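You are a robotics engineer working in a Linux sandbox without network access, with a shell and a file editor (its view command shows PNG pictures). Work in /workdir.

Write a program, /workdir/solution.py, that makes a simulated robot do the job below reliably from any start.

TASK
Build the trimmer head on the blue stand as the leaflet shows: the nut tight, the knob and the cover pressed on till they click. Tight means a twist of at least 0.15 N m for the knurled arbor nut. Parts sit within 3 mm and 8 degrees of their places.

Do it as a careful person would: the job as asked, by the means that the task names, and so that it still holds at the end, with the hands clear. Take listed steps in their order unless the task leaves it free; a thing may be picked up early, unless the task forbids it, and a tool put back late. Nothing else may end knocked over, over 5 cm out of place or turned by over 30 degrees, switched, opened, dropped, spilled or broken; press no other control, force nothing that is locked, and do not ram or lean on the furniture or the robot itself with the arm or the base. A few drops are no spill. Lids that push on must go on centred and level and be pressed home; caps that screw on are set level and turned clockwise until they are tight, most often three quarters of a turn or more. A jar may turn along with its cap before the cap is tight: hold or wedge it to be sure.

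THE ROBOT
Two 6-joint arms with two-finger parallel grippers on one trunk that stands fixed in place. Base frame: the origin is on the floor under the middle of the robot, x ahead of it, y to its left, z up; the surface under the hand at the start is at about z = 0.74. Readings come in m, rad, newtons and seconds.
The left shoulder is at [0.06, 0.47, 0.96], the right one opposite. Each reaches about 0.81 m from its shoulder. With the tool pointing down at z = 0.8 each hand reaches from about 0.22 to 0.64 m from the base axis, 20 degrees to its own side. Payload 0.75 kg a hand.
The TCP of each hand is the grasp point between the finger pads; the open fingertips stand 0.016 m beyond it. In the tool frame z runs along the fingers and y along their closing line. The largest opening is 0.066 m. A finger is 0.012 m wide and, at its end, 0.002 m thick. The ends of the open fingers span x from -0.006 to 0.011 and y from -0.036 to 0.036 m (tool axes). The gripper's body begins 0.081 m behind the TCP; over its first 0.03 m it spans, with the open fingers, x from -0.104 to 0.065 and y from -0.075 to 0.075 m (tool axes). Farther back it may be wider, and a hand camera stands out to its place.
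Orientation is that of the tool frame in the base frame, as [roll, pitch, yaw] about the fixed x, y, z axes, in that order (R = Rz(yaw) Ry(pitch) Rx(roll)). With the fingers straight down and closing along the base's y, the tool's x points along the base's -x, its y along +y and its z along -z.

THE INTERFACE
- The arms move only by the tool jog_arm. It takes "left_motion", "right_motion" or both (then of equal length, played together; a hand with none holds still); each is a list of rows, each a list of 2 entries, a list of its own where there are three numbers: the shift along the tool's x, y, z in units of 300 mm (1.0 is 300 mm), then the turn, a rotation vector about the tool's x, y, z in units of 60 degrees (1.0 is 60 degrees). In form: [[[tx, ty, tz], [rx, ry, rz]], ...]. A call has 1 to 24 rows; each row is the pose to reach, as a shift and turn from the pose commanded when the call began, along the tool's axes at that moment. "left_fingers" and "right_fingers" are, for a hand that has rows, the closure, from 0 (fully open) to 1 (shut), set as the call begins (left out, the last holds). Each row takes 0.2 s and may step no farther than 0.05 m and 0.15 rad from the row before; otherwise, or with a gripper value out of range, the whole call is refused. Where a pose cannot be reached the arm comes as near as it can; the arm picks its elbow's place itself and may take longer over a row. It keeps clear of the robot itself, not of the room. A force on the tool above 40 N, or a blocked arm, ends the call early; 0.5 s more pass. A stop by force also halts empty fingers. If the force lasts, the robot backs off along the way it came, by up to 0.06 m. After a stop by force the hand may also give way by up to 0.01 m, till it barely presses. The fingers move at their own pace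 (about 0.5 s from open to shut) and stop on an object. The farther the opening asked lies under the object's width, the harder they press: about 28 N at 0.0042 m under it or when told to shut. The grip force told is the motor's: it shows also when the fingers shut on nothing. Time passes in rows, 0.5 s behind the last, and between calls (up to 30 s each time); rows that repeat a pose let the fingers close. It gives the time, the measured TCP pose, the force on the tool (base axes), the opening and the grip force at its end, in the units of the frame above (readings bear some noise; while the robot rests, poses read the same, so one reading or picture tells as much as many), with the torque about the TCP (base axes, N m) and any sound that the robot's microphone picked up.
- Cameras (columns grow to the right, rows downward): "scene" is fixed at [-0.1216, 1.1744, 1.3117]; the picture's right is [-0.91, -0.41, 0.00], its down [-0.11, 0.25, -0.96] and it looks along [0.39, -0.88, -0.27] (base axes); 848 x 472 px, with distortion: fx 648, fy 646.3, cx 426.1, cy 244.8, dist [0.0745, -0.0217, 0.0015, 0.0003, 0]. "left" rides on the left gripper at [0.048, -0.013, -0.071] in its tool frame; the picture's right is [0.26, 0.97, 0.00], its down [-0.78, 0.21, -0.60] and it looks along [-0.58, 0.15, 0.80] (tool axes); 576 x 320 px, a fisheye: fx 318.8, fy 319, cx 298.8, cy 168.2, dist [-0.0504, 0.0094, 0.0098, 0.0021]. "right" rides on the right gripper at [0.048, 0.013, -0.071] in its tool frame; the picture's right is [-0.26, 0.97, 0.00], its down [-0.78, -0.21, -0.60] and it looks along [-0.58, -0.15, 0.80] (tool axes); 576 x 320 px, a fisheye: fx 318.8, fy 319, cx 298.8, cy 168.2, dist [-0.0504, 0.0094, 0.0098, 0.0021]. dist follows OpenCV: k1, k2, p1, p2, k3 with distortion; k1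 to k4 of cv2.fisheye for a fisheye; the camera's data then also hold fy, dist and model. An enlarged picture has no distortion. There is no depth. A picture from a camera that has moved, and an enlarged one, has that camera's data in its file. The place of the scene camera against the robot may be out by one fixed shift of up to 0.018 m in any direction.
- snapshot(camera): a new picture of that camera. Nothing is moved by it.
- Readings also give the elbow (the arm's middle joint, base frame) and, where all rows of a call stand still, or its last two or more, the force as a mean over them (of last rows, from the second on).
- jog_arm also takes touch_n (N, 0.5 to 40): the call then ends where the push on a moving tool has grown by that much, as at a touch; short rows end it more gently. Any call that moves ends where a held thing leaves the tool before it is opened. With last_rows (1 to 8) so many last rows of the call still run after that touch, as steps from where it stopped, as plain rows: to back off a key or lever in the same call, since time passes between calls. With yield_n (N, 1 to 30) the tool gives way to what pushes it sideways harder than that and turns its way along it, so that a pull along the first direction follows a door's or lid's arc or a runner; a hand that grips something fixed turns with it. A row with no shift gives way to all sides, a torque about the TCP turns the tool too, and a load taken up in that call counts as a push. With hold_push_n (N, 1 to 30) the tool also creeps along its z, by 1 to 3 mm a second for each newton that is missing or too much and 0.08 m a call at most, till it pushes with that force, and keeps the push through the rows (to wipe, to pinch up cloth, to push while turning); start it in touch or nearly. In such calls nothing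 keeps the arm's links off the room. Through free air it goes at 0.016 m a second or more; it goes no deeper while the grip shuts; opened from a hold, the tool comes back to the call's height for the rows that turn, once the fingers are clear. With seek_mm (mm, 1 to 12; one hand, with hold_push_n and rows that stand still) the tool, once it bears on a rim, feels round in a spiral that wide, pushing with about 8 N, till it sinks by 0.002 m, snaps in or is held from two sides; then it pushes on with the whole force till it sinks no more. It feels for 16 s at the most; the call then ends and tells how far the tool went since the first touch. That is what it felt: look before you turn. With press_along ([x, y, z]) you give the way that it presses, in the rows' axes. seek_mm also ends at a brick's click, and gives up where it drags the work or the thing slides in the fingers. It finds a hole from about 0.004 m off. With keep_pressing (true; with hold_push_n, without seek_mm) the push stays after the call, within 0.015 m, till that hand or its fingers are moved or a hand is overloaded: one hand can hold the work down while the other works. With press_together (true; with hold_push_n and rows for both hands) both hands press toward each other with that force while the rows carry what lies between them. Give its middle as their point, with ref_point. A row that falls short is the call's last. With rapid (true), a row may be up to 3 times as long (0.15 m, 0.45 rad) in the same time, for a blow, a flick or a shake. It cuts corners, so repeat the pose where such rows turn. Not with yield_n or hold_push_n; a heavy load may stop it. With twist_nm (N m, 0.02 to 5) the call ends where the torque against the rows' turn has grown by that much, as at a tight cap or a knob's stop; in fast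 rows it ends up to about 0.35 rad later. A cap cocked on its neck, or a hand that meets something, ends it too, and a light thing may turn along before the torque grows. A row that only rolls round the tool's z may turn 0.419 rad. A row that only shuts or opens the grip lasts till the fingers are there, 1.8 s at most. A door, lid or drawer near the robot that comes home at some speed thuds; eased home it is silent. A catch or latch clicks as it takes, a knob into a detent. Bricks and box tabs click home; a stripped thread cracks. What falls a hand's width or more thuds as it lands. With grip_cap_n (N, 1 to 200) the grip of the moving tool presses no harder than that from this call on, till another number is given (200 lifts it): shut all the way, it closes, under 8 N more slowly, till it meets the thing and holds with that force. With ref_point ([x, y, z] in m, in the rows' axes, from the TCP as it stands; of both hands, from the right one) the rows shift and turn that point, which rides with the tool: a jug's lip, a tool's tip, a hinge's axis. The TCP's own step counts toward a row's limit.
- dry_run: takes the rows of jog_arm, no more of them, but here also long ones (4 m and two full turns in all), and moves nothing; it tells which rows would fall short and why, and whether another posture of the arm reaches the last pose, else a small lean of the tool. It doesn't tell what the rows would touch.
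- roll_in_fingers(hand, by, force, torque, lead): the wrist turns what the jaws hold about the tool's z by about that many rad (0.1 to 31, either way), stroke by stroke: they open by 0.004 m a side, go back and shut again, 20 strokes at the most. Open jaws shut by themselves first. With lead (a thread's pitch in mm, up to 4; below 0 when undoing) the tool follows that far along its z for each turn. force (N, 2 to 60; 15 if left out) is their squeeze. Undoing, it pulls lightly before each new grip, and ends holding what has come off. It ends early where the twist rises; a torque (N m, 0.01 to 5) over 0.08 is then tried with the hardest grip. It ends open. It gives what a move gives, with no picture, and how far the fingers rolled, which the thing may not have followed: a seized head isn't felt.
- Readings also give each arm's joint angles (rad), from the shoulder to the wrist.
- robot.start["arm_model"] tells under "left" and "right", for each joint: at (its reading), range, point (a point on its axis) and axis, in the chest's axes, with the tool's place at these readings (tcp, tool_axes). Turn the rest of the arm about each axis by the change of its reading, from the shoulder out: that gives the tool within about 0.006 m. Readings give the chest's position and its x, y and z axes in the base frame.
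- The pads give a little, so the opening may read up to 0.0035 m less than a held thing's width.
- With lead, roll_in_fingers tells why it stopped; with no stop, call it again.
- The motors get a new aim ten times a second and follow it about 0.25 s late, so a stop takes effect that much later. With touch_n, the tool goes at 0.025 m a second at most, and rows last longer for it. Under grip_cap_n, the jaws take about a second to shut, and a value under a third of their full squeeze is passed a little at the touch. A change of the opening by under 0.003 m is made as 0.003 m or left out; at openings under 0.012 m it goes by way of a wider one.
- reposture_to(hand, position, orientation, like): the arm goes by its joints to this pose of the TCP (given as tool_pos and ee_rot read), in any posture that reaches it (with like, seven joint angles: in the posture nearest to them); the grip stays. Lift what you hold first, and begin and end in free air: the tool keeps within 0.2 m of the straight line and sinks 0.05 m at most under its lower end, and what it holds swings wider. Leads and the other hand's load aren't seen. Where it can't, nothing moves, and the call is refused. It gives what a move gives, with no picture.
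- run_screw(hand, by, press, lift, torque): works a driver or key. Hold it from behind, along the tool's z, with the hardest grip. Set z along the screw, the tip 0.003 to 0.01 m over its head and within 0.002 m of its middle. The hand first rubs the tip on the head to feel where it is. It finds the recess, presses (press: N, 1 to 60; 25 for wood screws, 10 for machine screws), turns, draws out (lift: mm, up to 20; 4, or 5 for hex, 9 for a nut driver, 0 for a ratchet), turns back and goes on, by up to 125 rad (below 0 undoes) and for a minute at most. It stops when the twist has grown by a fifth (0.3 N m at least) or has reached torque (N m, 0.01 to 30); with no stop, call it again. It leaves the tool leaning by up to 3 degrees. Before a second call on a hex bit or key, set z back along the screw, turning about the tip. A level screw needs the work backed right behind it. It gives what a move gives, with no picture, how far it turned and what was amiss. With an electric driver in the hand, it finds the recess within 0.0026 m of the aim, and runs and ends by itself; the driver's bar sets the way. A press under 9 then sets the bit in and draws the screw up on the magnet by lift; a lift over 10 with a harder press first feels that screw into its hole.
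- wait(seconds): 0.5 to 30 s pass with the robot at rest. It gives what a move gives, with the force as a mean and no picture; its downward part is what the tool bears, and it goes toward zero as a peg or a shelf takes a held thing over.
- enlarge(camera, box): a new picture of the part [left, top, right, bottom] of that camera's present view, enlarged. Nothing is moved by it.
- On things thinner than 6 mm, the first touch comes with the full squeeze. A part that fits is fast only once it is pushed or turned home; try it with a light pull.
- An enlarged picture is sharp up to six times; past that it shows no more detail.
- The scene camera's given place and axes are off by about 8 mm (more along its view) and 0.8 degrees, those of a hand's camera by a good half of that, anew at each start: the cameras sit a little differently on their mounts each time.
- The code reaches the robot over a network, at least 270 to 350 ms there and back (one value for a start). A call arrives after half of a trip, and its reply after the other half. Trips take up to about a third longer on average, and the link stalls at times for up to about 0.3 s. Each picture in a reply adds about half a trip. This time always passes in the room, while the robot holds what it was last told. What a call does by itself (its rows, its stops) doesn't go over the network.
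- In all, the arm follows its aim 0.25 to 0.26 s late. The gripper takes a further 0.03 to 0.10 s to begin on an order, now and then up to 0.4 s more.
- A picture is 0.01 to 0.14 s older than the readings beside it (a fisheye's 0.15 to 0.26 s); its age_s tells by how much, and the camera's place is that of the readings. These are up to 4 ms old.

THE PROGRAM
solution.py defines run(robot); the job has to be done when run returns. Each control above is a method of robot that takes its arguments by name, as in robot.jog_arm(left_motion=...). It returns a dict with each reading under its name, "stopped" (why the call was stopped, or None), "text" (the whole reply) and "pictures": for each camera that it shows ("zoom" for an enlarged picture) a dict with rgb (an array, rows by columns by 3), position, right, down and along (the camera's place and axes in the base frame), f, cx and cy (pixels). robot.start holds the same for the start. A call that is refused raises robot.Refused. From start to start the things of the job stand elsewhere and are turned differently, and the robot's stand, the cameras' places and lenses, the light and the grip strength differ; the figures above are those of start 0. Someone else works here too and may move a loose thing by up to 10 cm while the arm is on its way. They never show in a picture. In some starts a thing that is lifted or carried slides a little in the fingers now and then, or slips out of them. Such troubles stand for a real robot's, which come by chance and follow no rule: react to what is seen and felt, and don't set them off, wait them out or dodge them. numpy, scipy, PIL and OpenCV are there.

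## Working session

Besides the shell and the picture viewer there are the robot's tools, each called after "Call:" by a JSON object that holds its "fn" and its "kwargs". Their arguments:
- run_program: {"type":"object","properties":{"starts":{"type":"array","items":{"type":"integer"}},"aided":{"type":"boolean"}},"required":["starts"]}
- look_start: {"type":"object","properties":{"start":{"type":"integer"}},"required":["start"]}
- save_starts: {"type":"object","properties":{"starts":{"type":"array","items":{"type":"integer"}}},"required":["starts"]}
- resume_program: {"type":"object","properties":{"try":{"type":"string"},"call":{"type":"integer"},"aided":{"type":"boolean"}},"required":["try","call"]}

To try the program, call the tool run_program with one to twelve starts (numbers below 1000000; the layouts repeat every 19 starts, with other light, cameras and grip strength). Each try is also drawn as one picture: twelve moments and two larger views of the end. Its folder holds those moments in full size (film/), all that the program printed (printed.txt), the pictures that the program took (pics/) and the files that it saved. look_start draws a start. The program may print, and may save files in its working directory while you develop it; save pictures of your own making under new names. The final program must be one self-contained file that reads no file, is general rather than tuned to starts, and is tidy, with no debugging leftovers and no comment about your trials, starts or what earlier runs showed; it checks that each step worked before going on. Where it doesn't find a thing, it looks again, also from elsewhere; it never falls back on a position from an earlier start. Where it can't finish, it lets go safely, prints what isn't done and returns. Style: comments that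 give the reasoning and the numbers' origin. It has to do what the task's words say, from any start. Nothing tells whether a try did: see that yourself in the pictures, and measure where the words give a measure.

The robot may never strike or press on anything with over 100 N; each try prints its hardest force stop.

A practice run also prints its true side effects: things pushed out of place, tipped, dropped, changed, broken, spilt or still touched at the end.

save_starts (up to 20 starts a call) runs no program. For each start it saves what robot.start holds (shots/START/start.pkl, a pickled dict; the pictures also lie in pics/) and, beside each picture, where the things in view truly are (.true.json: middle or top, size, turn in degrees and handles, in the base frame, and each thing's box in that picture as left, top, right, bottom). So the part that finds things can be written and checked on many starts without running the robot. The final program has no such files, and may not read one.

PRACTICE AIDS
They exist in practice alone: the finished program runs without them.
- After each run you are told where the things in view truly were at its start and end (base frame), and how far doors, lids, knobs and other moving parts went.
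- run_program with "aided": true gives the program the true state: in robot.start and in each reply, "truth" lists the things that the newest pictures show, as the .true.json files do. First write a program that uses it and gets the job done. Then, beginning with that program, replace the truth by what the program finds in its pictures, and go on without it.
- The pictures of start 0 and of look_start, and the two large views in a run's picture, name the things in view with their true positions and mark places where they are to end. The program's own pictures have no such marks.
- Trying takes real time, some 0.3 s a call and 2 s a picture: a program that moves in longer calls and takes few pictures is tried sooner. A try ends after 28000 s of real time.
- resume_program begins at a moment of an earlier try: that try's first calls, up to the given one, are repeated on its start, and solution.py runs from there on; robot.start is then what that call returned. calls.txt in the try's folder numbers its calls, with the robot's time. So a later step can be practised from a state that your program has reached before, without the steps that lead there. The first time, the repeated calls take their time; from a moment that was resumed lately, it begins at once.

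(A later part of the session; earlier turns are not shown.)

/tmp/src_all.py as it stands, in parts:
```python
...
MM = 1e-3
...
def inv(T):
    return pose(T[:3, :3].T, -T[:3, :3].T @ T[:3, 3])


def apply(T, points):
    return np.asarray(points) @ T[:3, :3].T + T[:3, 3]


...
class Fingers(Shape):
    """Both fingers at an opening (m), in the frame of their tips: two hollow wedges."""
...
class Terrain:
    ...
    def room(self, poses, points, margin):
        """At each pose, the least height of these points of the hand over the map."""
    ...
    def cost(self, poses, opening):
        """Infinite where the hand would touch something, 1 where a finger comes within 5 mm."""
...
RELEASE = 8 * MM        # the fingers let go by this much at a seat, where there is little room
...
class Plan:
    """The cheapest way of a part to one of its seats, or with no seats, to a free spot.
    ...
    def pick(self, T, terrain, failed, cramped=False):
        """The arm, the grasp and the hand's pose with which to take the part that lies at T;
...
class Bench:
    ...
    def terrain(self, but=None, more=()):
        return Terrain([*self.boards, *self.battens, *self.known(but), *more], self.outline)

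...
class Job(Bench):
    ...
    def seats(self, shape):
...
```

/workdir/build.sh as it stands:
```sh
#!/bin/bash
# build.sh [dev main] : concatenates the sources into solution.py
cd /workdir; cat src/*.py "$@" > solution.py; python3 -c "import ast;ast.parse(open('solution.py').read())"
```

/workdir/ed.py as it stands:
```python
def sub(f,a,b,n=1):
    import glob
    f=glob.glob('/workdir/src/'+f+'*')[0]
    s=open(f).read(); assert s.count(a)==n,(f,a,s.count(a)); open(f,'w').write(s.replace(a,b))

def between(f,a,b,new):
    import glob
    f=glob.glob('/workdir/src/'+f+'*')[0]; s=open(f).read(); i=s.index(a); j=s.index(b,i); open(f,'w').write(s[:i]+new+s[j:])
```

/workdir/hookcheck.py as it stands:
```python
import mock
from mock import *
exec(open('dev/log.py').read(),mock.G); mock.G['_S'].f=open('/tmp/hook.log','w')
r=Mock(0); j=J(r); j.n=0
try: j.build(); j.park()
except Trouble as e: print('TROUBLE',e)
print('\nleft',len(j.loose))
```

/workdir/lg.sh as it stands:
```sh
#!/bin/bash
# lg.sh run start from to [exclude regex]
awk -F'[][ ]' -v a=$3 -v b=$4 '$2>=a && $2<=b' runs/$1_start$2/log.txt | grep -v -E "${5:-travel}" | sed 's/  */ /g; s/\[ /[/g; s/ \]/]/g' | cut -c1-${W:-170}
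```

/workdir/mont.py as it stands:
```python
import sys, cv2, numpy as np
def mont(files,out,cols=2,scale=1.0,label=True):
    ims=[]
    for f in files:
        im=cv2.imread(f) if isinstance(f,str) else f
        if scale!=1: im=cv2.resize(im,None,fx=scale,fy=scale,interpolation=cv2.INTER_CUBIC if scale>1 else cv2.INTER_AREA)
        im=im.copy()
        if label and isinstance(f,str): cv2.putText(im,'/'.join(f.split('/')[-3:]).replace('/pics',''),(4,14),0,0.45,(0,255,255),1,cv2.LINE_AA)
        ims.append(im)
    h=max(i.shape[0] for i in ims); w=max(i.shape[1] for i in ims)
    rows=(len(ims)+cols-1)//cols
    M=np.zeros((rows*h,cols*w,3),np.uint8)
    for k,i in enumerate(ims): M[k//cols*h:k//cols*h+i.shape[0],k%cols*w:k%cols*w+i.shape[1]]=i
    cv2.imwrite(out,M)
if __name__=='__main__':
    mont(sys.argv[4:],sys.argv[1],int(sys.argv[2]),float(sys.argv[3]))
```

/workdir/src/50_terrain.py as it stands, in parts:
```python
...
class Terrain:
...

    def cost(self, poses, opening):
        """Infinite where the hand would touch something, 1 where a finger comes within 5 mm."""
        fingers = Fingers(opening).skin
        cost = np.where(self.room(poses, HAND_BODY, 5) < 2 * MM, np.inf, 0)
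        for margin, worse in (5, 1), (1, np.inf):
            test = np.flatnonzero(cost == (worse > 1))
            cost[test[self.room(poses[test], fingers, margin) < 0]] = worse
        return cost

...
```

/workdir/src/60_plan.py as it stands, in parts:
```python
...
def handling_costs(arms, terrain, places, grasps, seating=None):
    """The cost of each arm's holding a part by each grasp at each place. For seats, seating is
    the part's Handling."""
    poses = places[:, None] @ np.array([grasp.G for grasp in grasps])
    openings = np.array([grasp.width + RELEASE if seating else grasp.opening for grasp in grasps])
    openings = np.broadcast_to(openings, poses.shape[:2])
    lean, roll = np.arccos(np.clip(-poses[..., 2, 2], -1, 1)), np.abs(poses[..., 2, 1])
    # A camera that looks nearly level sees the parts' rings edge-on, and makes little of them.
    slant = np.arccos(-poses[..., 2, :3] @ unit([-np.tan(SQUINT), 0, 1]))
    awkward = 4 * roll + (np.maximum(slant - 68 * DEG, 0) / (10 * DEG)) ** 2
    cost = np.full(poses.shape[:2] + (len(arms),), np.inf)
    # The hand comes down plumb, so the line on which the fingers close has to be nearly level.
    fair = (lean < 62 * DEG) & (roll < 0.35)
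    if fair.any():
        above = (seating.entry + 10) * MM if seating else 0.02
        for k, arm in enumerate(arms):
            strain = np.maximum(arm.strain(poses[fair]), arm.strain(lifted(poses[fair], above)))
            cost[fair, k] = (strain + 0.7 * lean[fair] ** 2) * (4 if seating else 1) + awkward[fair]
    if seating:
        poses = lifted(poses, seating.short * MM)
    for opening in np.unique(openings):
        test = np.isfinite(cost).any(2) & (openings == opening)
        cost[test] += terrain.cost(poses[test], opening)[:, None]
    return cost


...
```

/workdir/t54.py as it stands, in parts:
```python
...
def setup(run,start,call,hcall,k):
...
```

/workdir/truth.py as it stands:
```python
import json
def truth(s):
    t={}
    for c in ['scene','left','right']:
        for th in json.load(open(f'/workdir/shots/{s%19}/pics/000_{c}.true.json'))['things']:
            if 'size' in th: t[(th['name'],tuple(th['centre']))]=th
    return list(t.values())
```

```bash
cd /workdir; W=210 ./lg.sh 042 1522 272 332; echo; W=170 ./lg.sh 042 1535 622 650; echo;  W=210 ./lg.sh 042 1536 239 275; echo; W=210 ./lg.sh 042 1531 767 795
```

```text
[272 678] ## !272 DROP!
[275 683] glance pic 67
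[277 687] examine [398. -160. 782.7] nut0.80/99 eye0.32/94 eye0.32/94 yes
[279 702] see r sta0.79/664 sta0.79/664 d [-0.1 -0. -0. -0.1 0.1 0.1] 
[280 702] see r nut0.81/128 d [-0.1 -0.2 -0. 0.1 -0.1 -0.] ends 35
[280 702] ## nut:r0
[282 708] see r nut0.85/154 d [0.4 0.1 -0.8 0.1 -0. -0.] ends 69
[293 734] lower |[1.6 0.3 19.6] F2 |[0.7 -0.3 16.2] F1 |[-0. -0.2 12.] F2 |[-0.3 -0.7 8.6] F1 |[-0.6 -0.6 5.6] F1 |[-0.9 -0.9 3.5] F1 |[-0.7 -0.9 0.8] F1 |[0.8 0.1 -2.] F2 |[1.3 -0. -2.] F7
[294 735] grip 23.1 29.5 [-5. -0.8 3.1]
[295 737] ## !295 fingers did not close on t!
[298 741] see r sta0.78/663 sta0.78/663 d [0.7 0.1 -0.1 -0. -0. -0.1] 
[299 741] see r nut0.83/116 d [-2. 0.7 0.7 -0. 0.1 0.] ends 57
[299 741] ## nut:r10
[301 746] see r nut0.83/113 d [0.7 0.4 -0.4 -0. 0. 0.] ends 57
[311 770] lower |[-0.8 -0.7 19.6] F0 |[-1.2 0.3 15.6] F1 |[0.7 0.1 12.] F1 |[-1. -1.3 8.] F1 |[-1.1 0.3 4.8] F1 |[-0.4 -0.2 0.6] F1 |[0.6 1.1 -1.3] F2 |[0.8 0.3 -1.3] F4
[312 772] grip 24.1 30.9 [-5. -2.7 -1.]
[313 773] ## !313 fingers did not close on t!
[316 778] see r sta0.76/664 sta0.76/664 d [0.6 -0.2 -0.3 0. -0.2 -0.7] 
[317 778] see r nut0.83/119 d [-0.6 0. 0.6 -0. 0.2 -0.] ends 55
[317 778] ## nut:r0
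[319 786] see r nut0.86/135 d [-0. 0.1 -0.4 -0.1 0. -0.] ends 66
[328 808] lower |[-0.4 -0.5 18.1] F1 |[-0.6 0.9 15.4] F1 |[-1.1 -0.5 10.4] F1 |[0.1 0.1 7.2] F2 |[-1.7 -0.3 3.8] F1 |[0.3 0. 1.9] F2 |[-0.7 -0.4 -1.7] F1
[329 809] grip 23.4 29.9 [-5.5 -5.6 2.6]
[330 811] ## !330 fingers did not close on t!

[622 1446] ## !622 DROP!
[627 1461] glance pic 126
[629 1465] examine [478. 20. 765.] spo0.21/450 spo0.35/250 NO
[631 1470] examine [348. 50. 794.6] spo0.29/442 spo0.36/364 NO
[633 1474] examine [346.2 35.9 784.6] spo0.29/413 spo0.37/275 NO
[635 1481] glance pic 130
[637 1485] examine [298. 94. 794.6] spo0.30/443 spo0.31/437 NO
[639 1492] examine [346.2 35.9 784.6] spo0.28/384 spo0.36/281 NO
[641 1498] examine [624. 98. 765.] spo0.25/457 spo0.25/453 NO
[645 1512] glance pic 134
[649 1524] examine [472. 10. 765.] spo0.22/450 spo0.35/251 NO

[239 586] ## !239 DROP!
[242 591] glance pic 63
[244 594] examine [458. -134. 782.4] nut0.80/155 eye0.24/198 eye0.28/160 yes
[246 610] see r sta0.62/699 sta0.62/700 sta0.52/695 sta0.62/700 d [-0. 0. -0. 0. 0. -0.] 
[247 610] see r nut0.81/152 d [-0.1 0.5 0.2 -0. -0. 0.] ends 42
[247 610] ## nut:r10
[249 620] see r nut0.78/163 d [0. -0.6 0.2 -0.1 0. 0.] ends 62
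[261 648] lower |[-2.6 -1. 17.7] F1 |[-0.7 -0.6 15.3] F1 |[0.1 0.5 13.4] F1 |[0.2 0.5 11.3] F1 |[-0.6 0.8 8.5] F1 |[-0.7 1.2 5.7] F-0 |[-0.5 0.9 3.1] F1 |[-0.1 0.1 1.2] F2 |[0.2 -0.1 0.9] F3 |[0.4 -0.7 -0.3] F4
[262 650] grip 18.9 32.9 [-1.3 -2.3 0.]
[264 652] held nut0.81/137 d [-0.5 0.1 1.2 -0. 1.8 0.] w 18.9 
[264 652] ## >12
[266 657] ## !266 stand is not where it was!
[266 657] see r sta0.23/358 sta0.25/332 sta0.38/326 d LOST 
[272 676] glance pic 70
[274 679] examine [426. -80. 745.] sta0.44/755 sta0.48/753 NO

[767 1823] ## !767 DROP!
[770 1829] glance pic 154
[773 1834] examine [434. -110. 757.] cov0.53/434 cov0.52/431 yes
[776 1839] see r cov0.48/431 cov0.48/429 cov0.48/429 d [-0.2 0.1 0.1 -0. -0. -0.] 
[776 1839] ## cov:r0
[779 1846] see r cov0.45/345 cov0.41/342 cov0.30/363 d [0.3 -0.3 -0.2 0. -0. -0.] 
[789 1871] lower |[-0.5 0.6 17.6] F-0 |[-0.9 -0.3 15.] F1 |[-0.2 -0.2 10.9] F1 |[-0.9 -0.3 7.7] F1 |[-0.6 0.1 5.9] F1 |[-0.2 0.3 3.5] F2 |[0. 0.8 0.9] F1 |[0.3 0.4 -0.7] F1
[790 1873] grip 0.0 25.5 [0.8 1.1 -1.1]
[791 1875] ## !791 fingers did not close on t!
[793 1878] see r cov0.48/433 cov0.48/432 cov0.37/429 d [-0.1 0.2 0.4 -0. 0. -0.] 
[793 1878] ## cov:r0
[795 1884] see r cov0.44/346 cov0.43/346 cov0.35/330 d [-0.4 0.6 0.4 -0. -0. 0.] 
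```

```bash
cd /workdir && python3 - <<'E'
from mont import mont
import cv2
fs=['042_start1522/o_0282','042_start1522/o_0298','042_start1535/o_0629','042_start1531/o_0776','042_start1536/o_0246','042_start1536/o_0249','042_start1536/o_0266','042_start1537/o_0381']
mont([cv2.imread(f'runs/{f}.jpg') for f in fs],'/tmp/a.png',4,.55)
E
```

```text
(no output)
```

View /tmp/a.png

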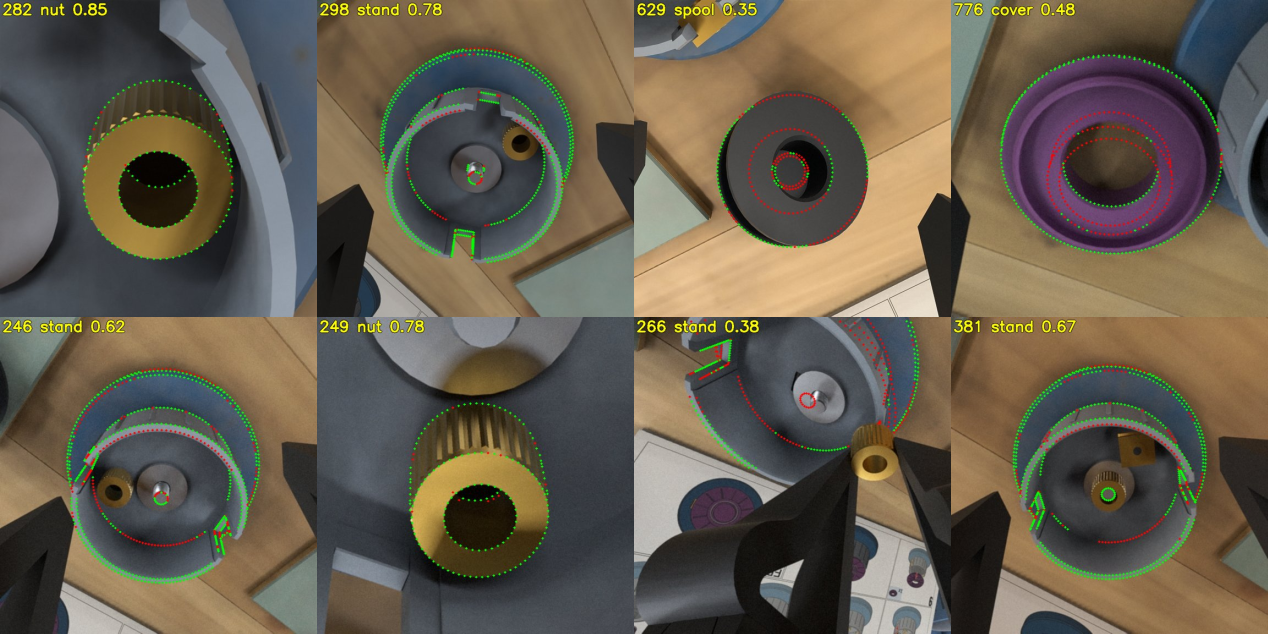

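```bash
cd /workdir && cat > t62.py <<'E'
from t54 import *
for a in [('042',1522,280,279,2),('042',1536,247,246,2),('041',1536,201,200,1),('042',1537,382,381,3)]:
    j,part=setup(*a); t=time.time()
    try:
        arm,g,T=Plan(j.arms,part.shape,j.terrain(part),j.seats(part.shape)).pick(part.T,j.terrain(part),[])
        L=inv(j.head.T)@T; ter=j.terrain(part)
        print(a,'part',(apply(inv(j.head.T),part.middle)*1e3).round(),'y',L[:3,1].round(2),'z',L[:3,2].round(2),g.width,g.opening,[[round(ter.room(T[None],Fingers(o).skin,m)[0]*1e3) for m in (1,2,3,5)] for o in (g.width,g.opening)],round(time.time()-t))
    except Trouble as e: print(a,e,(apply(inv(j.head.T),part.middle)*1e3).round(),(inv(j.head.T)@part.T).round(2))
E
python3 t62.py; cat > /tmp/e.py <<'E'
from ed import sub
sub('50','''    def cost(self, poses, opening):
        """Infinite where the hand would touch something, 1 where a finger comes within 5 mm."""
        fingers = Fingers(opening).skin
''','''    def cost(self, poses, *openings):
        """Infinite where the hand would touch something, 1 where a finger comes within 5 mm."""
        fingers = np.vstack([Fingers(opening).skin for opening in set(openings)])
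''')
sub('60','''    openings = np.array([grasp.width + RELEASE if seating else grasp.opening for grasp in grasps])
    openings = np.broadcast_to(openings, poses.shape[:2])
''','''    # Fingers that are clear both when open and when nearly shut have no wall between them.
    openings = np.array([[grasp.width + RELEASE] if seating else
                         [grasp.opening, min(grasp.width + 6 * MM, grasp.opening)] for grasp in grasps])
''')
sub('60','''    for opening in np.unique(openings):
        test = np.isfinite(cost).any(2) & (openings == opening)
        cost[test] += terrain.cost(poses[test], opening)[:, None]
''','''    for kind in np.unique(openings, axis=0):
        test = np.isfinite(cost).any(2) & (openings == kind).all(1)
        cost[test] += terrain.cost(poses[test], *kind)[:, None]
''')
E
PYTHONPATH=. python3 /tmp/e.py; echo; python3 t62.py
```

```text
('042', 1522, 280, 279, 2) part [ 25. -20.  45.] y [ 0.76 -0.65  0.  ] z [-0.22 -0.26 -0.94] 0.020300000000000002 0.0343 [[-32, -34, -34, -34], [0, -34, -34, -34]] 0
('042', 1536, 247, 246, 2) part [-26. -10.  44.] y [ 0.7  -0.72 -0.  ] z [-0.25 -0.24 -0.94] 0.020300000000000002 0.0273 [[2, 2, -21, -31], [2, -3, -21, -31]] 0
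('041', 1536, 201, 200, 1) part [25.  9. 38.] y [ 0.32 -0.95 -0.01] z [ 0.47  0.17 -0.87] 0.0318 0.0388 [[2, 2, -26, -30], [1, -30, -30, -31]] 3
 !there is no way to take the eyelet from !('042', 1537, 382, 381, 3) there is no way to take the eyelet from where it lies [-21. -21.  40.] [[ 0.02 -0.05 -1.   -0.01]
 [-0.01 -1.    0.05 -0.02]
 [-1.    0.01 -0.02  0.04]
 [ 0.    0.    0.    1.  ]]

('042', 1522, 280, 279, 2) part [ 25. -20.  45.] y [-0.65 -0.76 -0.  ] z [ 0.26 -0.22 -0.94] 0.020300000000000002 0.0273 [[6, 6, 6, -26], [6, -3, -25, -28]] 0
('042', 1536, 247, 246, 2) part [-26. -10.  44.] y [ 0.7  -0.72 -0.  ] z [-0.25 -0.24 -0.94] 0.020300000000000002 0.0273 [[2, 2, -21, -31], [2, -3, -21, -31]] 0
('041', 1536, 201, 200, 1) part [25.  9. 38.] y [ 0.32 -0.95 -0.01] z [ 0.47  0.17 -0.87] 0.0318 0.0388 [[2, 2, -26, -30], [1, -30, -30, -31]] 4
 !there is no way to take the eyelet from !('042', 1537, 382, 381, 3) there is no way to take the eyelet from where it lies [-21. -21.  40.] [[ 0.02 -0.05 -1.   -0.01]
 [-0.01 -1.    0.05 -0.02]
 [-1.    0.01 -0.02  0.04]
 [ 0.    0.    0.    1.  ]]
```

```bash
cd /workdir; cat src/00_head.py src/30_arm.py src/40_calibrate.py
```

```text
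"""Builds the trimmer head on the blue stand.

The leaflet's order: housing on the stand's key, washer, nut, two eyelets, spring,
spool, knob, cover.

The arms read their pose several degrees wrong and their joints stick, while the fits
have about a millimetre of play. So each part has an edge model that is fitted to
enlarged pictures of the hand cameras, and each grasp and each fit is steered by where
part, fingers and seat lie to one another in such pictures.

Poses are 4 x 4 matrices in metres and radians; the part models are in millimetres.
"""
from collections import namedtuple
from contextlib import suppress
from functools import cached_property
from itertools import product

import cv2
import numpy as np
from scipy.optimize import least_squares
from scipy.spatial.transform import Rotation

MM = 1e-3
DEG = np.pi / 180
UP = np.array([0.0, 0.0, 1.0])
TABLE = 0.74


class Trouble(Exception):
    """A step did not work out; the text says what was seen or felt."""


# ----------------------------------------------------------------------------- poses

def rot(v):
    """Rotation matrix of a rotation vector."""
    return cv2.Rodrigues(np.asarray(v, float))[0]


def rotvec(R):
    return Rotation.from_matrix(R).as_rotvec()


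def pose(R=None, p=(0, 0, 0)):
    T = np.eye(4)
    T[:3, 3] = p
    if R is not None:
        T[:3, :3] = R
    return T


def inv(T):
    return pose(T[:3, :3].T, -T[:3, :3].T @ T[:3, 3])


def apply(T, points):
    return np.asarray(points) @ T[:3, :3].T + T[:3, 3]


def shift(x=0.0, y=0.0, z=0.0):
    return pose(None, (x, y, z))


def spin(angle):
    return pose(rot(UP * angle))


def raised(T, height):
    return shift(z=height) @ T


def norm(v):
    return float(np.linalg.norm(v))


def unit(v):
    return np.asarray(v, float) / max(norm(v), 1e-12)


def wrap(angle, period=2 * np.pi):
    return (angle + period / 2) % period - period / 2


def between(a, b):
    """The angle between two directions."""
    return float(np.arccos(np.clip(unit(a) @ unit(b), -1, 1)))


def swing(a, b):
    """The least rotation that takes direction a to direction b."""
    return rot(unit(np.cross(a, b)) * between(a, b))


def heading(v):
    return float(np.arctan2(v[1], v[0]))


def flat(angle):
    return np.array([np.cos(angle), np.sin(angle), 0.0])


def nudged(T, d):
    """T shifted by d[:3] and turned about its own origin by d[3:], both in outer axes."""
    return pose(rot(d[3:]) @ T[:3, :3], T[:3, 3] + d[:3])


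def gap(A, B):
    """The d for which nudged(A, d) is B."""
    return np.r_[B[:3, 3] - A[:3, 3], rotvec(B[:3, :3] @ A[:3, :3].T)]


# ------------------------------------------------------------------------------ arms

# From each joint to the next one with the arm straight up, as the robot's arm model has it.
LINKS = np.array([[0, 0, 0], [0.05955, 0, 0.3], [0, 0, 0.3], [0, 0, 0], [0, 0, 0.19975], [0, 0, 0]])
JOINTS = [0, 1, 3, 4, 5, 6]     # the third of the seven readings is a dummy
STIFFNESS = np.array([66, 185, 290, 70, 250, 20])   # N m / rad: force readings against aim less angle
# Where the hand cameras are said to sit on their tools (the mean of their given poses).
MOUNTS = {"left": pose(rot([-0.5438, -0.4190, 1.2641]), [0.0492, -0.0123, -0.0714]),
          "right": pose(rot([-0.4477, -0.5827, 1.7595]), [0.0467, 0.0123, -0.0718])}
# The middle between the fingertips' ends, in the tool frame. All hand poses below are of this point.
TIP = shift(0.0027, 0.0, 0.0174)
WRIST_TO_TIP = LINKS[4, 2] + TIP[2, 3]
OPEN = 0.066
# Upper arm and forearm add up to 0.606 m; the rest is room for the aim's lead.
STRETCH = 0.592
SQUINT = 0.47       # from the fingers' direction to that in which the camera sees their tips


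def hand_down(facing, lean=0.0):
    """Fingers down, the camera looking toward heading facing, the tips leaning that way."""
    return rot(UP * facing) @ rot([0, -lean, 0]) @ np.diag([-1.0, 1.0, -1.0])


def lifted(poses, heights):
    poses = np.array(poses)
    poses[..., 2, 3] += heights
    return poses


class Arm:
    """One arm, steered by its joints.

    Each joint is a spring to its aim with dry friction: it stands still until the aim leads
    by some milliradians. The class keeps track of the aim and adds that lead to it."""

    def __init__(self, robot, side):
        self.robot, self.side = robot, side
        self.mirror = 1 if side == "right" else -1
        self.shoulder = np.array([0.06, -0.47 * self.mirror, 0.96])
        self.axes = np.array([[0, 0, self.mirror], [0, 1, 0]])[[0, 1, 1, 0, 1, 0]]
        self.limits = np.array(robot.start["arm_model"][side]["range"])[JOINTS]
        self.offsets = np.zeros(6)      # true joint angles less the read ones
        self.mount, self.fingertips = MOUNTS[side], TIP
        self.lens = robot.start["pictures"][side]
        self.drift = np.zeros(6)        # how far the dead bands lie off their usual places
        self.load = self.grasp = None   # the part in the hand, and how it was taken
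        self.hold = None                # its pose from the fingertips
        self.shut, self.clicks = False, 0
        self.read(robot.start)
        self.aim = self.q.copy()

    # --- kinematics

    def tool(self, q, point=(0, 0, 0)):
        """The tool's pose at these joint angles, and the Jacobian of a point of it."""
        T, axes, pivots = shift(*self.shoulder), [], []
        for axis, link, angle in zip(self.axes, LINKS, q):
            axes.append(T[:3, :3] @ axis)
            pivots.append(T[:3, 3])
            T = T @ pose(rot(axis * angle)) @ shift(*link)
        return T, np.vstack([np.cross(axes, apply(T, point) - pivots).T, np.array(axes).T])

    def tips(self, q=None):
        return self.tool((self.q if q is None else q) + self.offsets)[0] @ self.fingertips

    def eye(self, q=None):
        return self.tool((self.q if q is None else q) + self.offsets)[0] @ self.mount

    def jacobian(self, q, point=(0, 0, 0)):
        return self.tool(q + self.offsets, apply(self.fingertips, point))[1]

    def solve(self, tools):
        """Joint angles for a stack of tool poses, and how far each puts the wrist from the shoulder."""
        wrist = tools[:, :3, 3] - LINKS[4, 2] * tools[:, :3, 2] - self.shoulder
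        upper, fore, crank = norm(LINKS[1]), LINKS[2, 2], np.arctan2(LINKS[1, 0], LINKS[1, 2])
        stretch = np.linalg.norm(wrist, axis=1)
        bend = np.arccos(np.clip((stretch ** 2 - upper ** 2 - fore ** 2) / (2 * upper * fore), -1, 1))
        waist = np.arctan2(wrist[:, 1], wrist[:, 0])
        slope = np.arccos(wrist[:, 2] / stretch) - np.arctan2(fore * np.sin(bend), upper + fore * np.cos(bend))
        M = Rotation.from_euler("zy", np.c_[-waist, -slope - bend]).as_matrix() @ tools[:, :3, :3]
        return np.c_[self.mirror * waist, slope - crank, bend + crank,
                     self.mirror * np.arctan2(M[:, 1, 2], M[:, 0, 2]), np.arccos(np.clip(M[:, 2, 2], -1, 1)),
                     self.mirror * np.arctan2(M[:, 2, 1], -M[:, 2, 0])], stretch

    def postures(self, poses):
        """The joint readings that truly put the fingertips at these poses, the stretch, and
        which are possible. A straight wrist is singular, so it is kept bent."""
        q, stretch = self.solve(poses @ inv(self.fingertips))
        q -= self.offsets
        bent = (q[:, 4] > 0.12) & (q[:, 2] > 0.4) & (stretch < STRETCH + 0.006)
        return q, stretch, bent & (self.leeway(q) > 0.008)

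    def leeway(self, q):
        """How far each posture is from the nearest end of a joint's range."""
        return np.minimum(q - self.limits[:, 0], self.limits[:, 1] - q).min(1)

    def strain(self, poses):
        """What it costs to work at these poses: the arm's tremor grows toward full stretch,
        the wrist steers badly when it is nearly straight or rolled far, and correcting the
        pose by a centimetre may take 0.07 rad of a joint."""
        q, stretch, possible = self.postures(poses)
        possible &= (stretch < STRETCH) & (q[:, 4] > 0.3) & (np.abs(q[:, 3]) < 1.9) & (np.abs(q[:, 5]) < 2.9)
        excess = [(stretch - 0.54) / 0.04, (0.6 - q[:, 4]) / 0.3, (0.07 - self.leeway(q)) / 0.015]
        cost = (np.maximum(excess, 0) ** 2).sum(0) + 0.1 * q[:, 3] ** 2 + 0.04 * q[:, 5] ** 2
        return np.where(possible, cost, np.inf)

    def need(self, T):
        q, _, possible = self.postures(T[None])
        if not possible[0]:
            raise Trouble(f"the {self.side} arm does not reach {np.round(T[:3, 3], 3)}")
        return q[0]

    def distance(self, points):
        return np.linalg.norm((points - self.shoulder)[..., :2], axis=-1)

    def bearing(self, point):
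        return heading(point - self.shoulder)

    def drawn_in(self, T, stretch=STRETCH):
        """T moved level toward the shoulder, as far as is needed to be within reach. Low down,
        that ends where the shoulder's range lets the elbow sink no more."""
        wrist = apply(T @ inv(self.fingertips), -LINKS[4]) - self.shoulder
        elbow = rot([0, self.limits[1, 1] + self.offsets[1] - 0.015, 0]) @ LINKS[1]
        reach = min(np.sqrt(stretch ** 2 - wrist[2] ** 2),
                    elbow[0] + np.sqrt(LINKS[2, 2] ** 2 - max(elbow[2] - wrist[2], 0) ** 2))
        return shift(*min(reach - norm(wrist[:2]), 0) * flat(heading(wrist))) @ T

    def steered(self, q, point, goal):
        """q with the wrist turned so that a point of the hand is plumb over goal. Shoulder and
        elbow jump by millimetres when they are reversed, the wrist does not."""
        q = q.copy()
        for _ in range(2):
            miss = (goal - apply(self.tips(q), point))[:2]
            q[3:5] += np.linalg.solve(self.jacobian(q, point)[:2, 3:5], miss)
        return q

    # --- readings and commands

    def read(self, reply):
        name = self.side + "_"
        T = pose(Rotation.from_euler("xyz", reply[name + "ee_rot"]).as_matrix(), reply[name + "tool_pos"])
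        # The tool's pose is read ten times finer than the joint angles are.
        coarse, fine = np.array(reply[name + "joint angles"])[JOINTS], self.solve(T[None])[0][0]
        self.q = fine if np.abs(fine - coarse).max() < 0.03 else coarse
        self.force = np.array(reply[name + "contact_force"])
        self.width = reply[name + "gripper_width"]
        self.listen(reply)

    def listen(self, reply):
        heard = [line for line in reply["text"].splitlines() if line.startswith("heard")]
        self.clicks += any("snap" in line or "click" in line for line in heard)
        return reply

    def dead_band(self, q):
        """The middle and the half width of the leads at which the joints stand still. The
        shoulder's grow with the weight's lever. (Measured as aim less reading, in free air.)"""
        lever = 0.306 * np.sin(q[1]) + 0.3 * np.sin(q[1] + q[2])
        return (self.drift + [0, -0.038 * lever, -0.008, 0, 0, 0],
                np.array([0.006, 0.028 * lever, 0.007, 0.003, 0.0025, 0.006]))

    def lead_for(self, force):
        """The lead with which the joints make the fingertips press with this force. A lead
        straight down would also shove sideways as hard, since the joints differ in stiffness."""
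        return self.jacobian(self.q)[:3].T @ force / STIFFNESS

    def anchor(self, q):
        """Brings the arm to rest at q by an absolute command, which makes the aim known."""
        aim = q + self.dead_band(q)[0]
        T = self.tool(aim)[0]
        self.read(self.robot.reposture_to(
            hand=self.side, position=list(T[:3, 3]), like=list(np.insert(aim, 2, 0)),
            orientation=list(Rotation.from_matrix(T[:3, :3]).as_euler("xyz"))))
        self.aim = aim

    def play(self, aims, **options):
        """Sends joint aims, one a row. Tells whether they ran to their end without the asked stop."""
        for first in range(0, len(aims), 24):
            base, rows = inv(self.tool(self.aim)[0]), []
            for aim in aims[first:first + 24]:
                D = base @ self.tool(aim)[0]
                rows.append([list(D[:3, 3] / 0.3), list(rotvec(D[:3, :3]) / (np.pi / 3))])
            reply = self.robot.jog_arm(**{self.side + "_motion": rows}, **options)
            self.read(reply)
            self.aim = np.array(aim)
            if reply["stopped"]:    # the aim is then a pose that the arm passed on its way
                self.aim = self.q
                with suppress(self.robot.Refused):
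                    self.anchor(self.q)
            if self.load and (self.width < 1.5 * MM or "left the tool" in (reply["stopped"] or "")):
                part, self.load = self.load, None
                part.lose(self.tips() @ self.hold)
                raise Trouble(f"the {part.shape.name} slipped out of the fingers")
            if reply["stopped"]:
                if "twist_nm" in options and "torque grew" in reply["stopped"]:
                    return False
                raise Trouble(reply["stopped"])
        return True

    def rows_to(self, start, end, stride=0.04):
        """Joint angles from start to end, in steps that a row may take."""
        rates = np.array([self.tool(start + share * (end - start))[1] @ (end - start) for share in (0, 0.5, 1)])
        n = int(np.linalg.norm(rates.reshape(3, 2, 3) / [[stride], [0.125]], axis=2).max()) + 1
        return [start + (end - start) * k / n for k in range(1, n + 1)]

    def follow(self, poses, stride):
        """Takes the fingertips through these poses in straight lines, each joint with its lead."""
        end, line = self.need(poses[-1]), []
        for a, b in zip([self.tips()] + poses, poses):
            way = gap(a, b)
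            n = int(max(norm(way[:3]) / stride, norm(way[3:]) / 0.13)) + 1
            line += [self.drawn_in(nudged(a, way * k / n)) for k in range(1, n + 1)]
        path, _, possible = self.postures(np.array(line))
        start, aims, before, way = self.q, [self.aim], self.q, np.zeros(6)
        for q in [*path[:-1][possible[:-1]], end]:
            way = np.where(np.abs(q - before) > 1e-5, np.sign(q - before), way)
            middle, half = self.dead_band(q)
            aims += self.rows_to(aims[-1], q + middle + way * half)
            before = q
        self.play(aims[1:])
        # A joint that slid ends at its dead band's edge; this keeps track of where the band lies.
        lead = self.aim - self.q - middle
        expected = np.where((self.q - start) * way > 0.002, way * half, np.clip(lead, -half, half))
        self.drift += np.clip(lead - expected, -0.008, 0.008) * [0.5, 0.5, 0.5, 0.2, 0.25, 0.3]

    def line_to(self, T):
        self.follow([T], 0.008)

    def rise(self, height):
        self.line_to(self.drawn_in(raised(self.tips(), height)))

    def headroom(self, poses, terrain):
        """How far the hand and its load have to be raised at these poses to pass over everything."""
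        points = np.vstack([Fingers(self.width).skin, HAND_BODY])
        if self.load:
            points = np.vstack([points, apply(self.hold, self.load.shape.skin[::7])])
        return np.maximum(0.018 - terrain.room(poses, points, 15), 0)

    def travel(self, T, terrain):
        """Up as far as the things on the way make it necessary, across, and down to T."""
        if self.shut and not self.load:     # a step was broken off, perhaps with the fingers on the stand
            self.grip(self.width + 0.01)
        start, end = [self.need(self.drawn_in(raised(at, 0.015))) for at in (self.tips(), T)]
        poses = np.array([self.tips(q) for q in [start] + self.rows_to(start, end, 0.025)])
        z = poses[:, 2, 3] + self.headroom(poses, terrain)
        z = np.minimum(np.maximum.accumulate(z), np.maximum.accumulate(z[::-1])[::-1])
        z = np.max([z, np.r_[z[1:], 0], np.r_[0, z[:-1]]], 0)
        across = [self.drawn_in(at) for at in lifted(poses, z - poses[:, 2, 3])]
        self.follow(across + [raised(T, 0.01), T], 0.03)

    def parked(self):
        return pose(hand_down(0), self.shoulder + [0.25, 0, 0.07])

    def start_up(self):
        self.anchor(self.need(self.parked()))
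        self.grip(OPEN)

    def grip(self, opening):
        """Sets the fingers' opening, 0 to grip; the arm rests in the middle of its dead bands."""
        self.shut = opening == 0
        if self.shut or abs(min(opening, OPEN) - self.width) > 1.5 * MM:
            rest = self.rows_to(self.aim, self.q + self.dead_band(self.q)[0])
            closure = float(np.clip(1 - opening / OPEN, 0, 1))
            self.play(rest + rest[-1:] * 3, **{self.side + "_fingers": closure})

    # --- moves in touch

    def sink(self, T, point, depth, sway, turns):
        """One step down, a point of the hand kept plumb over where T has it. The wrist circles
        meanwhile: at rest the friction is so high that no chamfer would guide the part."""
        q = self.need(self.drawn_in(raised(self.tips(), -depth), STRETCH + 0.005))
        q[0] = self.q[0]
        q[5] += gap(self.tips(q), T)[3:] @ self.jacobian(q)[3:, 5]
        q = self.steered(q, point, apply(T, point))
        middle, half = self.dead_band(q)
        end = q + middle + half * np.clip((q - self.q) / 0.002, -1, 1) * [0, 0.7, 0.7, 0, 0, 1]
        n, aims = 6 * turns + 2, []
        for k in range(1, n + 1):
            swerve = sway / WRIST_TO_TIP * min(1, 1.3 * np.sin(np.pi * k / n)) * flat(k * np.pi / 3)
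            aims.append(self.aim + (end - self.aim) * min(1, k / 4) + np.r_[0, 0, 0, swerve])
        self.play(aims)

    def lower(self, T, point=(0, 0, 0), floor=0.0, patience=0, entry=0.0):
        """Lowers the hand toward T till it is floor above it or bears on something, and gives
        its height over T. A step of 2.8 mm that is held up pushes with about 4 N, too little
        to turn a part in the pads. With patience, it then feels round in wider circles."""
        def off():
            return apply(self.tips(), point) - apply(T, point)

        lag = np.zeros(3)       # by how much the steps tend to miss
        stalls, extra, sway, feeling = 0, 0.0, 1.2 * MM, False
        for _ in range(2):
            if off()[2] > entry and norm(off()[:2]) > 2 * MM:
                self.sink(T, point, 0, sway, 1)
        for _ in range(50):
            height = off()[2]
            if height < floor + 0.8 * MM:
                break
            step = min(5 * MM if 9 * MM < height < entry - 6 * MM else 2.8 * MM, height - floor + 0.3 * MM)
            self.sink(shift(*-lag[:2]) @ T, point, step + lag[2] + extra, sway, 3 if feeling else 1)
            miss, engaged = off() - (height - step) * UP, patience > 0 and off()[2] < entry + 2 * MM
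            slow = miss[2] > 0.7 * step
            if slow:
                # Friction alone reads up to 3.5 N. Under that, a joint may merely have stuck.
                bears = self.force[2] > 3.7 or extra > 2 * MM
                stalls, extra = stalls + bears, extra + 1.5 * MM * (not bears)
                if stalls > patience or (engaged and off()[2] < 1.8 * MM):
                    break
            else:
                stalls, extra = 0, 0.0
                lag = np.clip(lag + 0.35 * miss * (not engaged), [-3 * MM, -3 * MM, -MM], 3 * MM)
            feeling = slow and engaged
            sway = min(sway + MM, 4 * MM) if feeling else min(sway, 2.2 * MM)
        return off()[2]

    def press(self):
        """Presses down ever harder, up to just under the robot's stop at 40 N, till it clicks."""
        aside = np.zeros(3)
        for newtons in 9, 15, 21, 26, 30, 33, 35:
            aim = self.q + self.dead_band(self.q)[0] + self.lead_for(aside - newtons * UP)
            self.play(self.rows_to(self.aim, aim, 0.004) + [aim])
            aside[:2] += 0.4 * self.force[:2]
            if self.clicks or norm(self.force) > 34:
                break
        self.play(self.rows_to(self.aim, self.q + self.dead_band(self.q)[0], 0.01))

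    def drag(self, way):
        """Moves the fingertips level by way against friction, and gives the way they came. Each
        step adds to the push what the last fell short, and to the leads what the hand strayed."""
        start, along, push, lead = self.tips(), unit(way), 4.0, np.zeros(6)
        done = wanted = 0.0
        with suppress(Trouble):
            for _ in range(int(norm(way) / 0.01) + 8):
                push = np.clip(push + np.clip(300 * (wanted - done), -1, 3), 0, 22)
                lead = 0.85 * lead + 0.5 * (self.need(shift(*along * done) @ start) - self.q)
                wanted = min(done + 0.012, norm(way))
                q = self.need(shift(*along * wanted) @ start)
                aim = q + self.dead_band(q)[0] + lead + self.lead_for(push * along)
                self.play(self.rows_to(self.aim, aim, 0.006))
                done, risen = np.array([along, UP]) @ (self.tips() - start)[:3, 3]
                # It also ends where the fingers ride up, or short of the robot's stop at 40 N.
                if done > norm(way) - 0.003 or risen > 6 * MM or norm(self.force) > 33:
                    break
        self.play(self.rows_to(self.aim, self.q + self.dead_band(self.q)[0], 0.01))
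        return (self.tips() - start)[:3, 3] * [1, 1, 0]

    def roll(self, angle, axis, depth=0.0, **options):
        """Rolls the hand to this angle (clockwise from above) and lowers it by the shoulder.
        The fingertips lie 3 mm off the last joint's axis, so the wrist keeps them over axis."""
        turn = self.mirror * angle - self.q[5]
        way = np.array([0, -depth / self.jacobian(self.q)[2, 1], 0, 0, 0, turn])
        middle, half = self.dead_band(self.q)
        lead = middle + half * np.sign(way)
        n = max(int(abs(turn) / 0.4) + 1, 4)
        aims = [self.steered(self.q + way * k / n, (0, 0, 0), axis) + lead for k in range(1, n + 1)]
        return self.play(aims + aims[-1:], rapid=True, **options)

    def stroke(self, point, angle, depth=0.0, **options):
        """Rolls the open fingers back round point, grips, turns clockwise by angle while going
        down by depth, and lets go. Gives how far they turned, and whether a twist stopped them."""
        high = self.tips()[2, 3] - point[2]
        self.roll(-angle / 2, point, high - np.sign(high) * MM if abs(high) > 2 * MM else 0)
        self.grip(0)
        if self.width < 0.015:
            raise Trouble("the fingers missed the nut")
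        start = self.q[5]
        resisted = not self.roll(angle / 2, point, depth, **options)
        self.grip(0.028)
        return abs(self.q[5] - start), resisted

    # --- the hand's camera

    def gaze(self, point, distance, turn=0.0, lean=0.0, off=SQUINT, lowest=TABLE + 0.13):
        """A hand pose whose camera sees point from about so far, off rad from the fingers'
        direction. Turn is from facing outward."""
        camera = apply(inv(self.fingertips), self.mount[:3, 3])
        ray = unit([-np.tan(off), camera[1] / camera[2], 1])
        bearing = self.bearing(point)
        for outward in np.arange(0, 0.55, 0.05):    # a far point is looked at aslant
            R = rot(np.cross(flat(bearing), UP) * outward) @ hand_down(bearing + turn, lean)
            high_enough = (lowest - point[2] + (R @ camera)[2]) / -(R @ ray)[2]
            T = pose(R, point - R @ (camera + ray * max(distance, high_enough)))
            if self.postures(T[None])[1][0] < 0.575:
                break
        return self.drawn_in(T, 0.58)

    def screens(self):
        """What the hand puts in its own camera's way."""
        held = [(self.load.shape, self.tips() @ self.hold)] if self.load else []
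        return [(Fingers(self.width), self.tips())] + held

    def glance(self):
        picture = self.listen(self.robot.snapshot(camera=self.side))["pictures"][self.side]
        return Glance(picture, self.eye(), self.screens())

    def look(self, point, radius):
        """An enlarged picture of what lies within radius of a point, as far as it is in view."""
        size = np.array(self.lens["rgb"].shape[1::-1])
        half = self.lens["f"] * np.arctan2(radius, norm(point - self.eye()[:3, 3]))
        half = int(np.clip(half, 48, size[1] // 2))     # under 48 px it gets no sharper
        x, y = np.clip(fisheye(self.lens, self.eye(), point), half, size - half).astype(int).tolist()
        reply = self.robot.enlarge(camera=self.side, box=[x - half, y - half, x + half, y + half])
        return View(self.listen(reply)["pictures"]["zoom"], self.eye())


# ----------------------------------------------------------------------- calibration

def fit_fingers(arm):
    """The open fingertips' pose in the frame of the hand's camera, which may sit 2 to 3 cm
    from its usual place. So near, that changes the perspective, hence a second search."""
    view = arm.look(apply(arm.tips(), [0, 0, -0.028]), 0.039)
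    view.eye = MOUNTS[arm.side]
    fit = Fit(TIP)
    for spread in 0.03, 0.012:
        tip = fit.T[:3, 3]
        guesses = [shift(*tip + error * unit(tip - view.eye[:3, 3])) for error in np.linspace(-spread, spread, 21)]
        fit = search(view, Fingers(arm.width), guesses, spread, (0.005, 0.01), tries=8)
    fit.T = inv(view.eye) @ fit.T
    return fit


def calibrate(sightings, fingers):
    """Finds each arm's joint offsets and camera mount from sightings of the level stand.

    A sighting is (arm, joint readings, the stand's pose in the camera's frame, stay); those
    of one stay show the stand at one place. Gives each sighting's misfit in metres."""
    arms = list(fingers)
    stays = sorted({stay for *_, stay in sightings})
    guess = [np.r_[arm.offsets, gap(MOUNTS[arm.side], arm.mount)] for arm in arms]
    for stay in stays:
        T = [arm.eye(q) @ C for arm, q, C, s in sightings if s == stay][-1]
        guess.append([T[0, 3], T[1, 3], heading(T[:, 0])])

    def misfits(x):
        for arm, d in zip(arms, x[:12 * len(arms)].reshape(-1, 12)):
            arm.offsets, arm.mount = d[:6].copy(), nudged(MOUNTS[arm.side], d[6:])
            arm.fingertips = arm.mount @ fingers[arm]
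        places = dict(zip(stays, x[12 * len(arms):].reshape(-1, 3)))
        misses = []
        for arm, q, C, stay in sightings:
            seen, (px, py, turn) = arm.eye(q) @ C, places[stay]
            turn = heading(seen[:, 0]) + wrap(turn - heading(seen[:, 0]), np.pi)
            misses.append(gap(shift(px, py, TABLE) @ spin(turn), seen))
        return np.array(misses)

    def residuals(x):
        # Spreads: of a fit to one picture, of the joints' errors, of the mounts, of the fingers.
        parts = [(misfits(x) / [4e-4, 4e-4, 4e-4, 0.0025, 0.0025, 0.02]).ravel()]
        for arm, d in zip(arms, x[:12 * len(arms)].reshape(-1, 12)):
            parts += [d / np.repeat([0.04, 0.04, 0.008, 0.008], 3),
                      gap(TIP, arm.fingertips) / np.repeat([6e-4, 0.006], 3)]
        return np.concatenate(parts)

    x = least_squares(residuals, np.concatenate(guess), loss="soft_l1", f_scale=1.5, x_scale=0.01).x
    return np.linalg.norm(misfits(x)[:, :3], axis=1)
```

```bash
cd /workdir && ./build.sh dev/log.py && python3 hookcheck.py | tail -1 | cut -c1-200 && (timeout 550 python3 mock.py 0 1 3 4 5 6 7 8 10 > /tmp/m1.txt 2>&1 & timeout 550 python3 mock.py 11 12 13 14 15 16 17 18 > /tmp/m2.txt 2>&1; wait); cat /tmp/m1.txt /tmp/m2.txt | sed -E 's/°[0-9]+//g' | cut -c1-330
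```

```text
left 0
0: [shove l20 [-0.03  0.02]] hou:l10>10 was:l10>10 nut:l10>10 eye:l0F_0 eye:l45F_45 eye:l0>0 eye:l10>10 spr:r30>30 spo:r30>30 kno:l20>20 cov:r30>30 [shove l6 [ 0.039 -0.029]]  T=1385 calls=554 cpu=62
1: [shove l30 [-0.14 -0.01]] hou:l0>0 was:l10>10 nut:l10>10 eye:l0_0 eye:l45>45 eye:l20>20 spr:r10>10 spo:r10>10 kno:r10>10 cov:r10>10 [shove r18 [0.15  0.011]] [shove r18 [0.127 0.014]] [shove r26 [0.104 0.016]] [shove r18 [0.083 0.019]] [shove r18 [0.061 0.02 ]] [shove r18 [0.041 0.019]]  T=1561 calls=624 cpu=56
3: [shove r20 [-0.08  0.  ]] hou:l20>20 was:l20>20 nut:l20>20 eye:l20>20 eye:l0_0 eye:r10>10 spr:r10>9 spo:r20>20 kno:r10>10 cov:r10>10 [shove r11 [0.09  0.002]] [shove r6 [0.068 0.006]] [shove r6 [0.046 0.01 ]]  T=1436 calls=580 cpu=50
4: eye:l20_20 [shove l30 [-0.13  0.  ]] hou:l0>0 was:l10>10 nut:l10>10 eye:l0>0 eye:r30>30 spr:r30>30 spo:r30>30 kno:r30>30 cov:r30>30 [shove l18 [ 0.14 -0.  ]] [shove l18 [ 0.118 -0.005]] [shove l18 [ 0.096 -0.009]] [shove l18 [ 0.075 -0.013]] [shove l18 [ 0.055 -0.015]] [shove l18 [ 0.036 -0.015]]  T=1524 calls=627 cpu=55
5: eye:l0F_0 [shove l30 [-0.15 -0.01]] hou:l0>0 was:l10>10 nut:l10>10 eye:l10F_10 eye:l45F_45 eye:l0>0 eye:l30>30 spr:r30>30 spo:r30>30 kno:r30>30 cov:r30>30 [shove l26 [0.159 0.01 ]]  T=1502 calls=615 cpu=63
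6: hou:l30>30 was:l30>30 nut:r20>20 eye:l30>30 eye:l35>35 spr:r0>1 spo:r0>1 kno:r20>20 cov:r10>10  T=1221 calls=468 cpu=39
7: nut:l10_10 [shove r20 [-0.11 -0.01]] hou:l10>10 was:l10>10 nut:l20>20 eye:l10>10 eye:l20>20 spr:r47_45 spr:r10>10 spo:r10>10 kno:r10>10 cov:r10>10 [shove r18 [0.12  0.011]] [shove r18 [0.097 0.014]] [shove r11 [0.075 0.016]] [shove r11 [0.054 0.017]] [shove r11 [0.034 0.017]]  T=1639 calls=648 cpu=55
8: [shove l30 [-0.09 -0.02]] hou:l20>20 was:l20>20 nut:l20>20 eye:l30F_30 eye:r0>0 eye:l10>10 spr:r10>10 spo:r10>10 kno:r10>10 cov:r10>10 [shove r11 [0.099 0.019]] [shove r11 [0.078 0.02 ]] [shove r11 [0.058 0.02 ]] [shove r11 [0.038 0.019]]  T=1519 calls=606 cpu=29
10: hou:l0>1 was:l0>0 nut:l0>0 eye:l20>20 eye:l10>10 spr:r20>20 spo:r30>30 kno:r30>30 cov:r30>30  T=1173 calls=454 cpu=15
11: hou:l10>10 was:l10>10 nut:l20>20 eye:l10E_10 eye:l45F_45 eye:l10>10 eye:l20>20 spr:r0>1 spo:r0>1 kno:r0>1 cov:r0>0  T=1308 calls=501 cpu=57
12: hou:r30>30 was:l0_0 was:r0>0 nut:r0>0 eye:r30_30 eye:l45_45 eye:r0>0 eye:r10>10 spr:r10>11 spo:r0>1 kno:r10>11 cov:r0>0  T=1448 calls=559 cpu=70
13: [shove l20 [-0.07  0.  ]] hou:l0>0 was:l0>0 nut:l10>10 eye:l10F_10 eye:l0>0 eye:l20>20 spr:r20>20 spo:r20>20 kno:r20>20 cov:r20>20 [shove l6 [ 0.081 -0.003]] [shove l6 [ 0.059 -0.007]] [shove l6 [ 0.037 -0.01 ]]  T=1413 calls=560 cpu=48
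14: [shove r40 [-0.09  0.06]] hou:l45>45 was:l10>10 nut:l10>10 eye:l10>10 eye:l20>20 spr:r35>35 spo:r40>40 kno:r40>40 cov:r40>40 [shove l11 [ 0.101 -0.066]] [shove l11 [ 0.088 -0.057]] [shove l11 [ 0.074 -0.048]] [shove l18 [ 0.061 -0.04 ]] [shove l18 [ 0.047 -0.031]] [shove l18 [ 0.033 -0.022]]  T=1524 calls=615 cpu=53
15: hou:l0>1 was:l0>0 nut:l0>0 eye:l0>0 eye:l10>10 spr:r10>10 spo:r20>19 kno:r10>10 cov:r20>20  T=1189 calls=469 cpu=29
16: hou:l40>40 was:l0_0 was:r0>0 nut:r0>0 eye:l0_0 eye:r0>0 eye:r20>20 spr:r0>1 spo:r10>9 kno:r0>0 cov:r10>10  T=1373 calls=538 cpu=46
17: hou:l40>40 was:l0_0 was:r20>20 nut:r20>20 eye:l0_0 eye:r10>10 eye:r20>20 spr:r40n_51 spr:r10>10 spo:r10>9 kno:r10>10 cov:r10>10  T=1431 calls=558 cpu=53
18: hou:l10>11 was:l10>10 nut:l10>10 eye:l10>10 eye:l20>20 spr:r10>10 spo:r20>20 kno:r10>10 cov:r10>10  T=1211 calls=470 cpu=35
```

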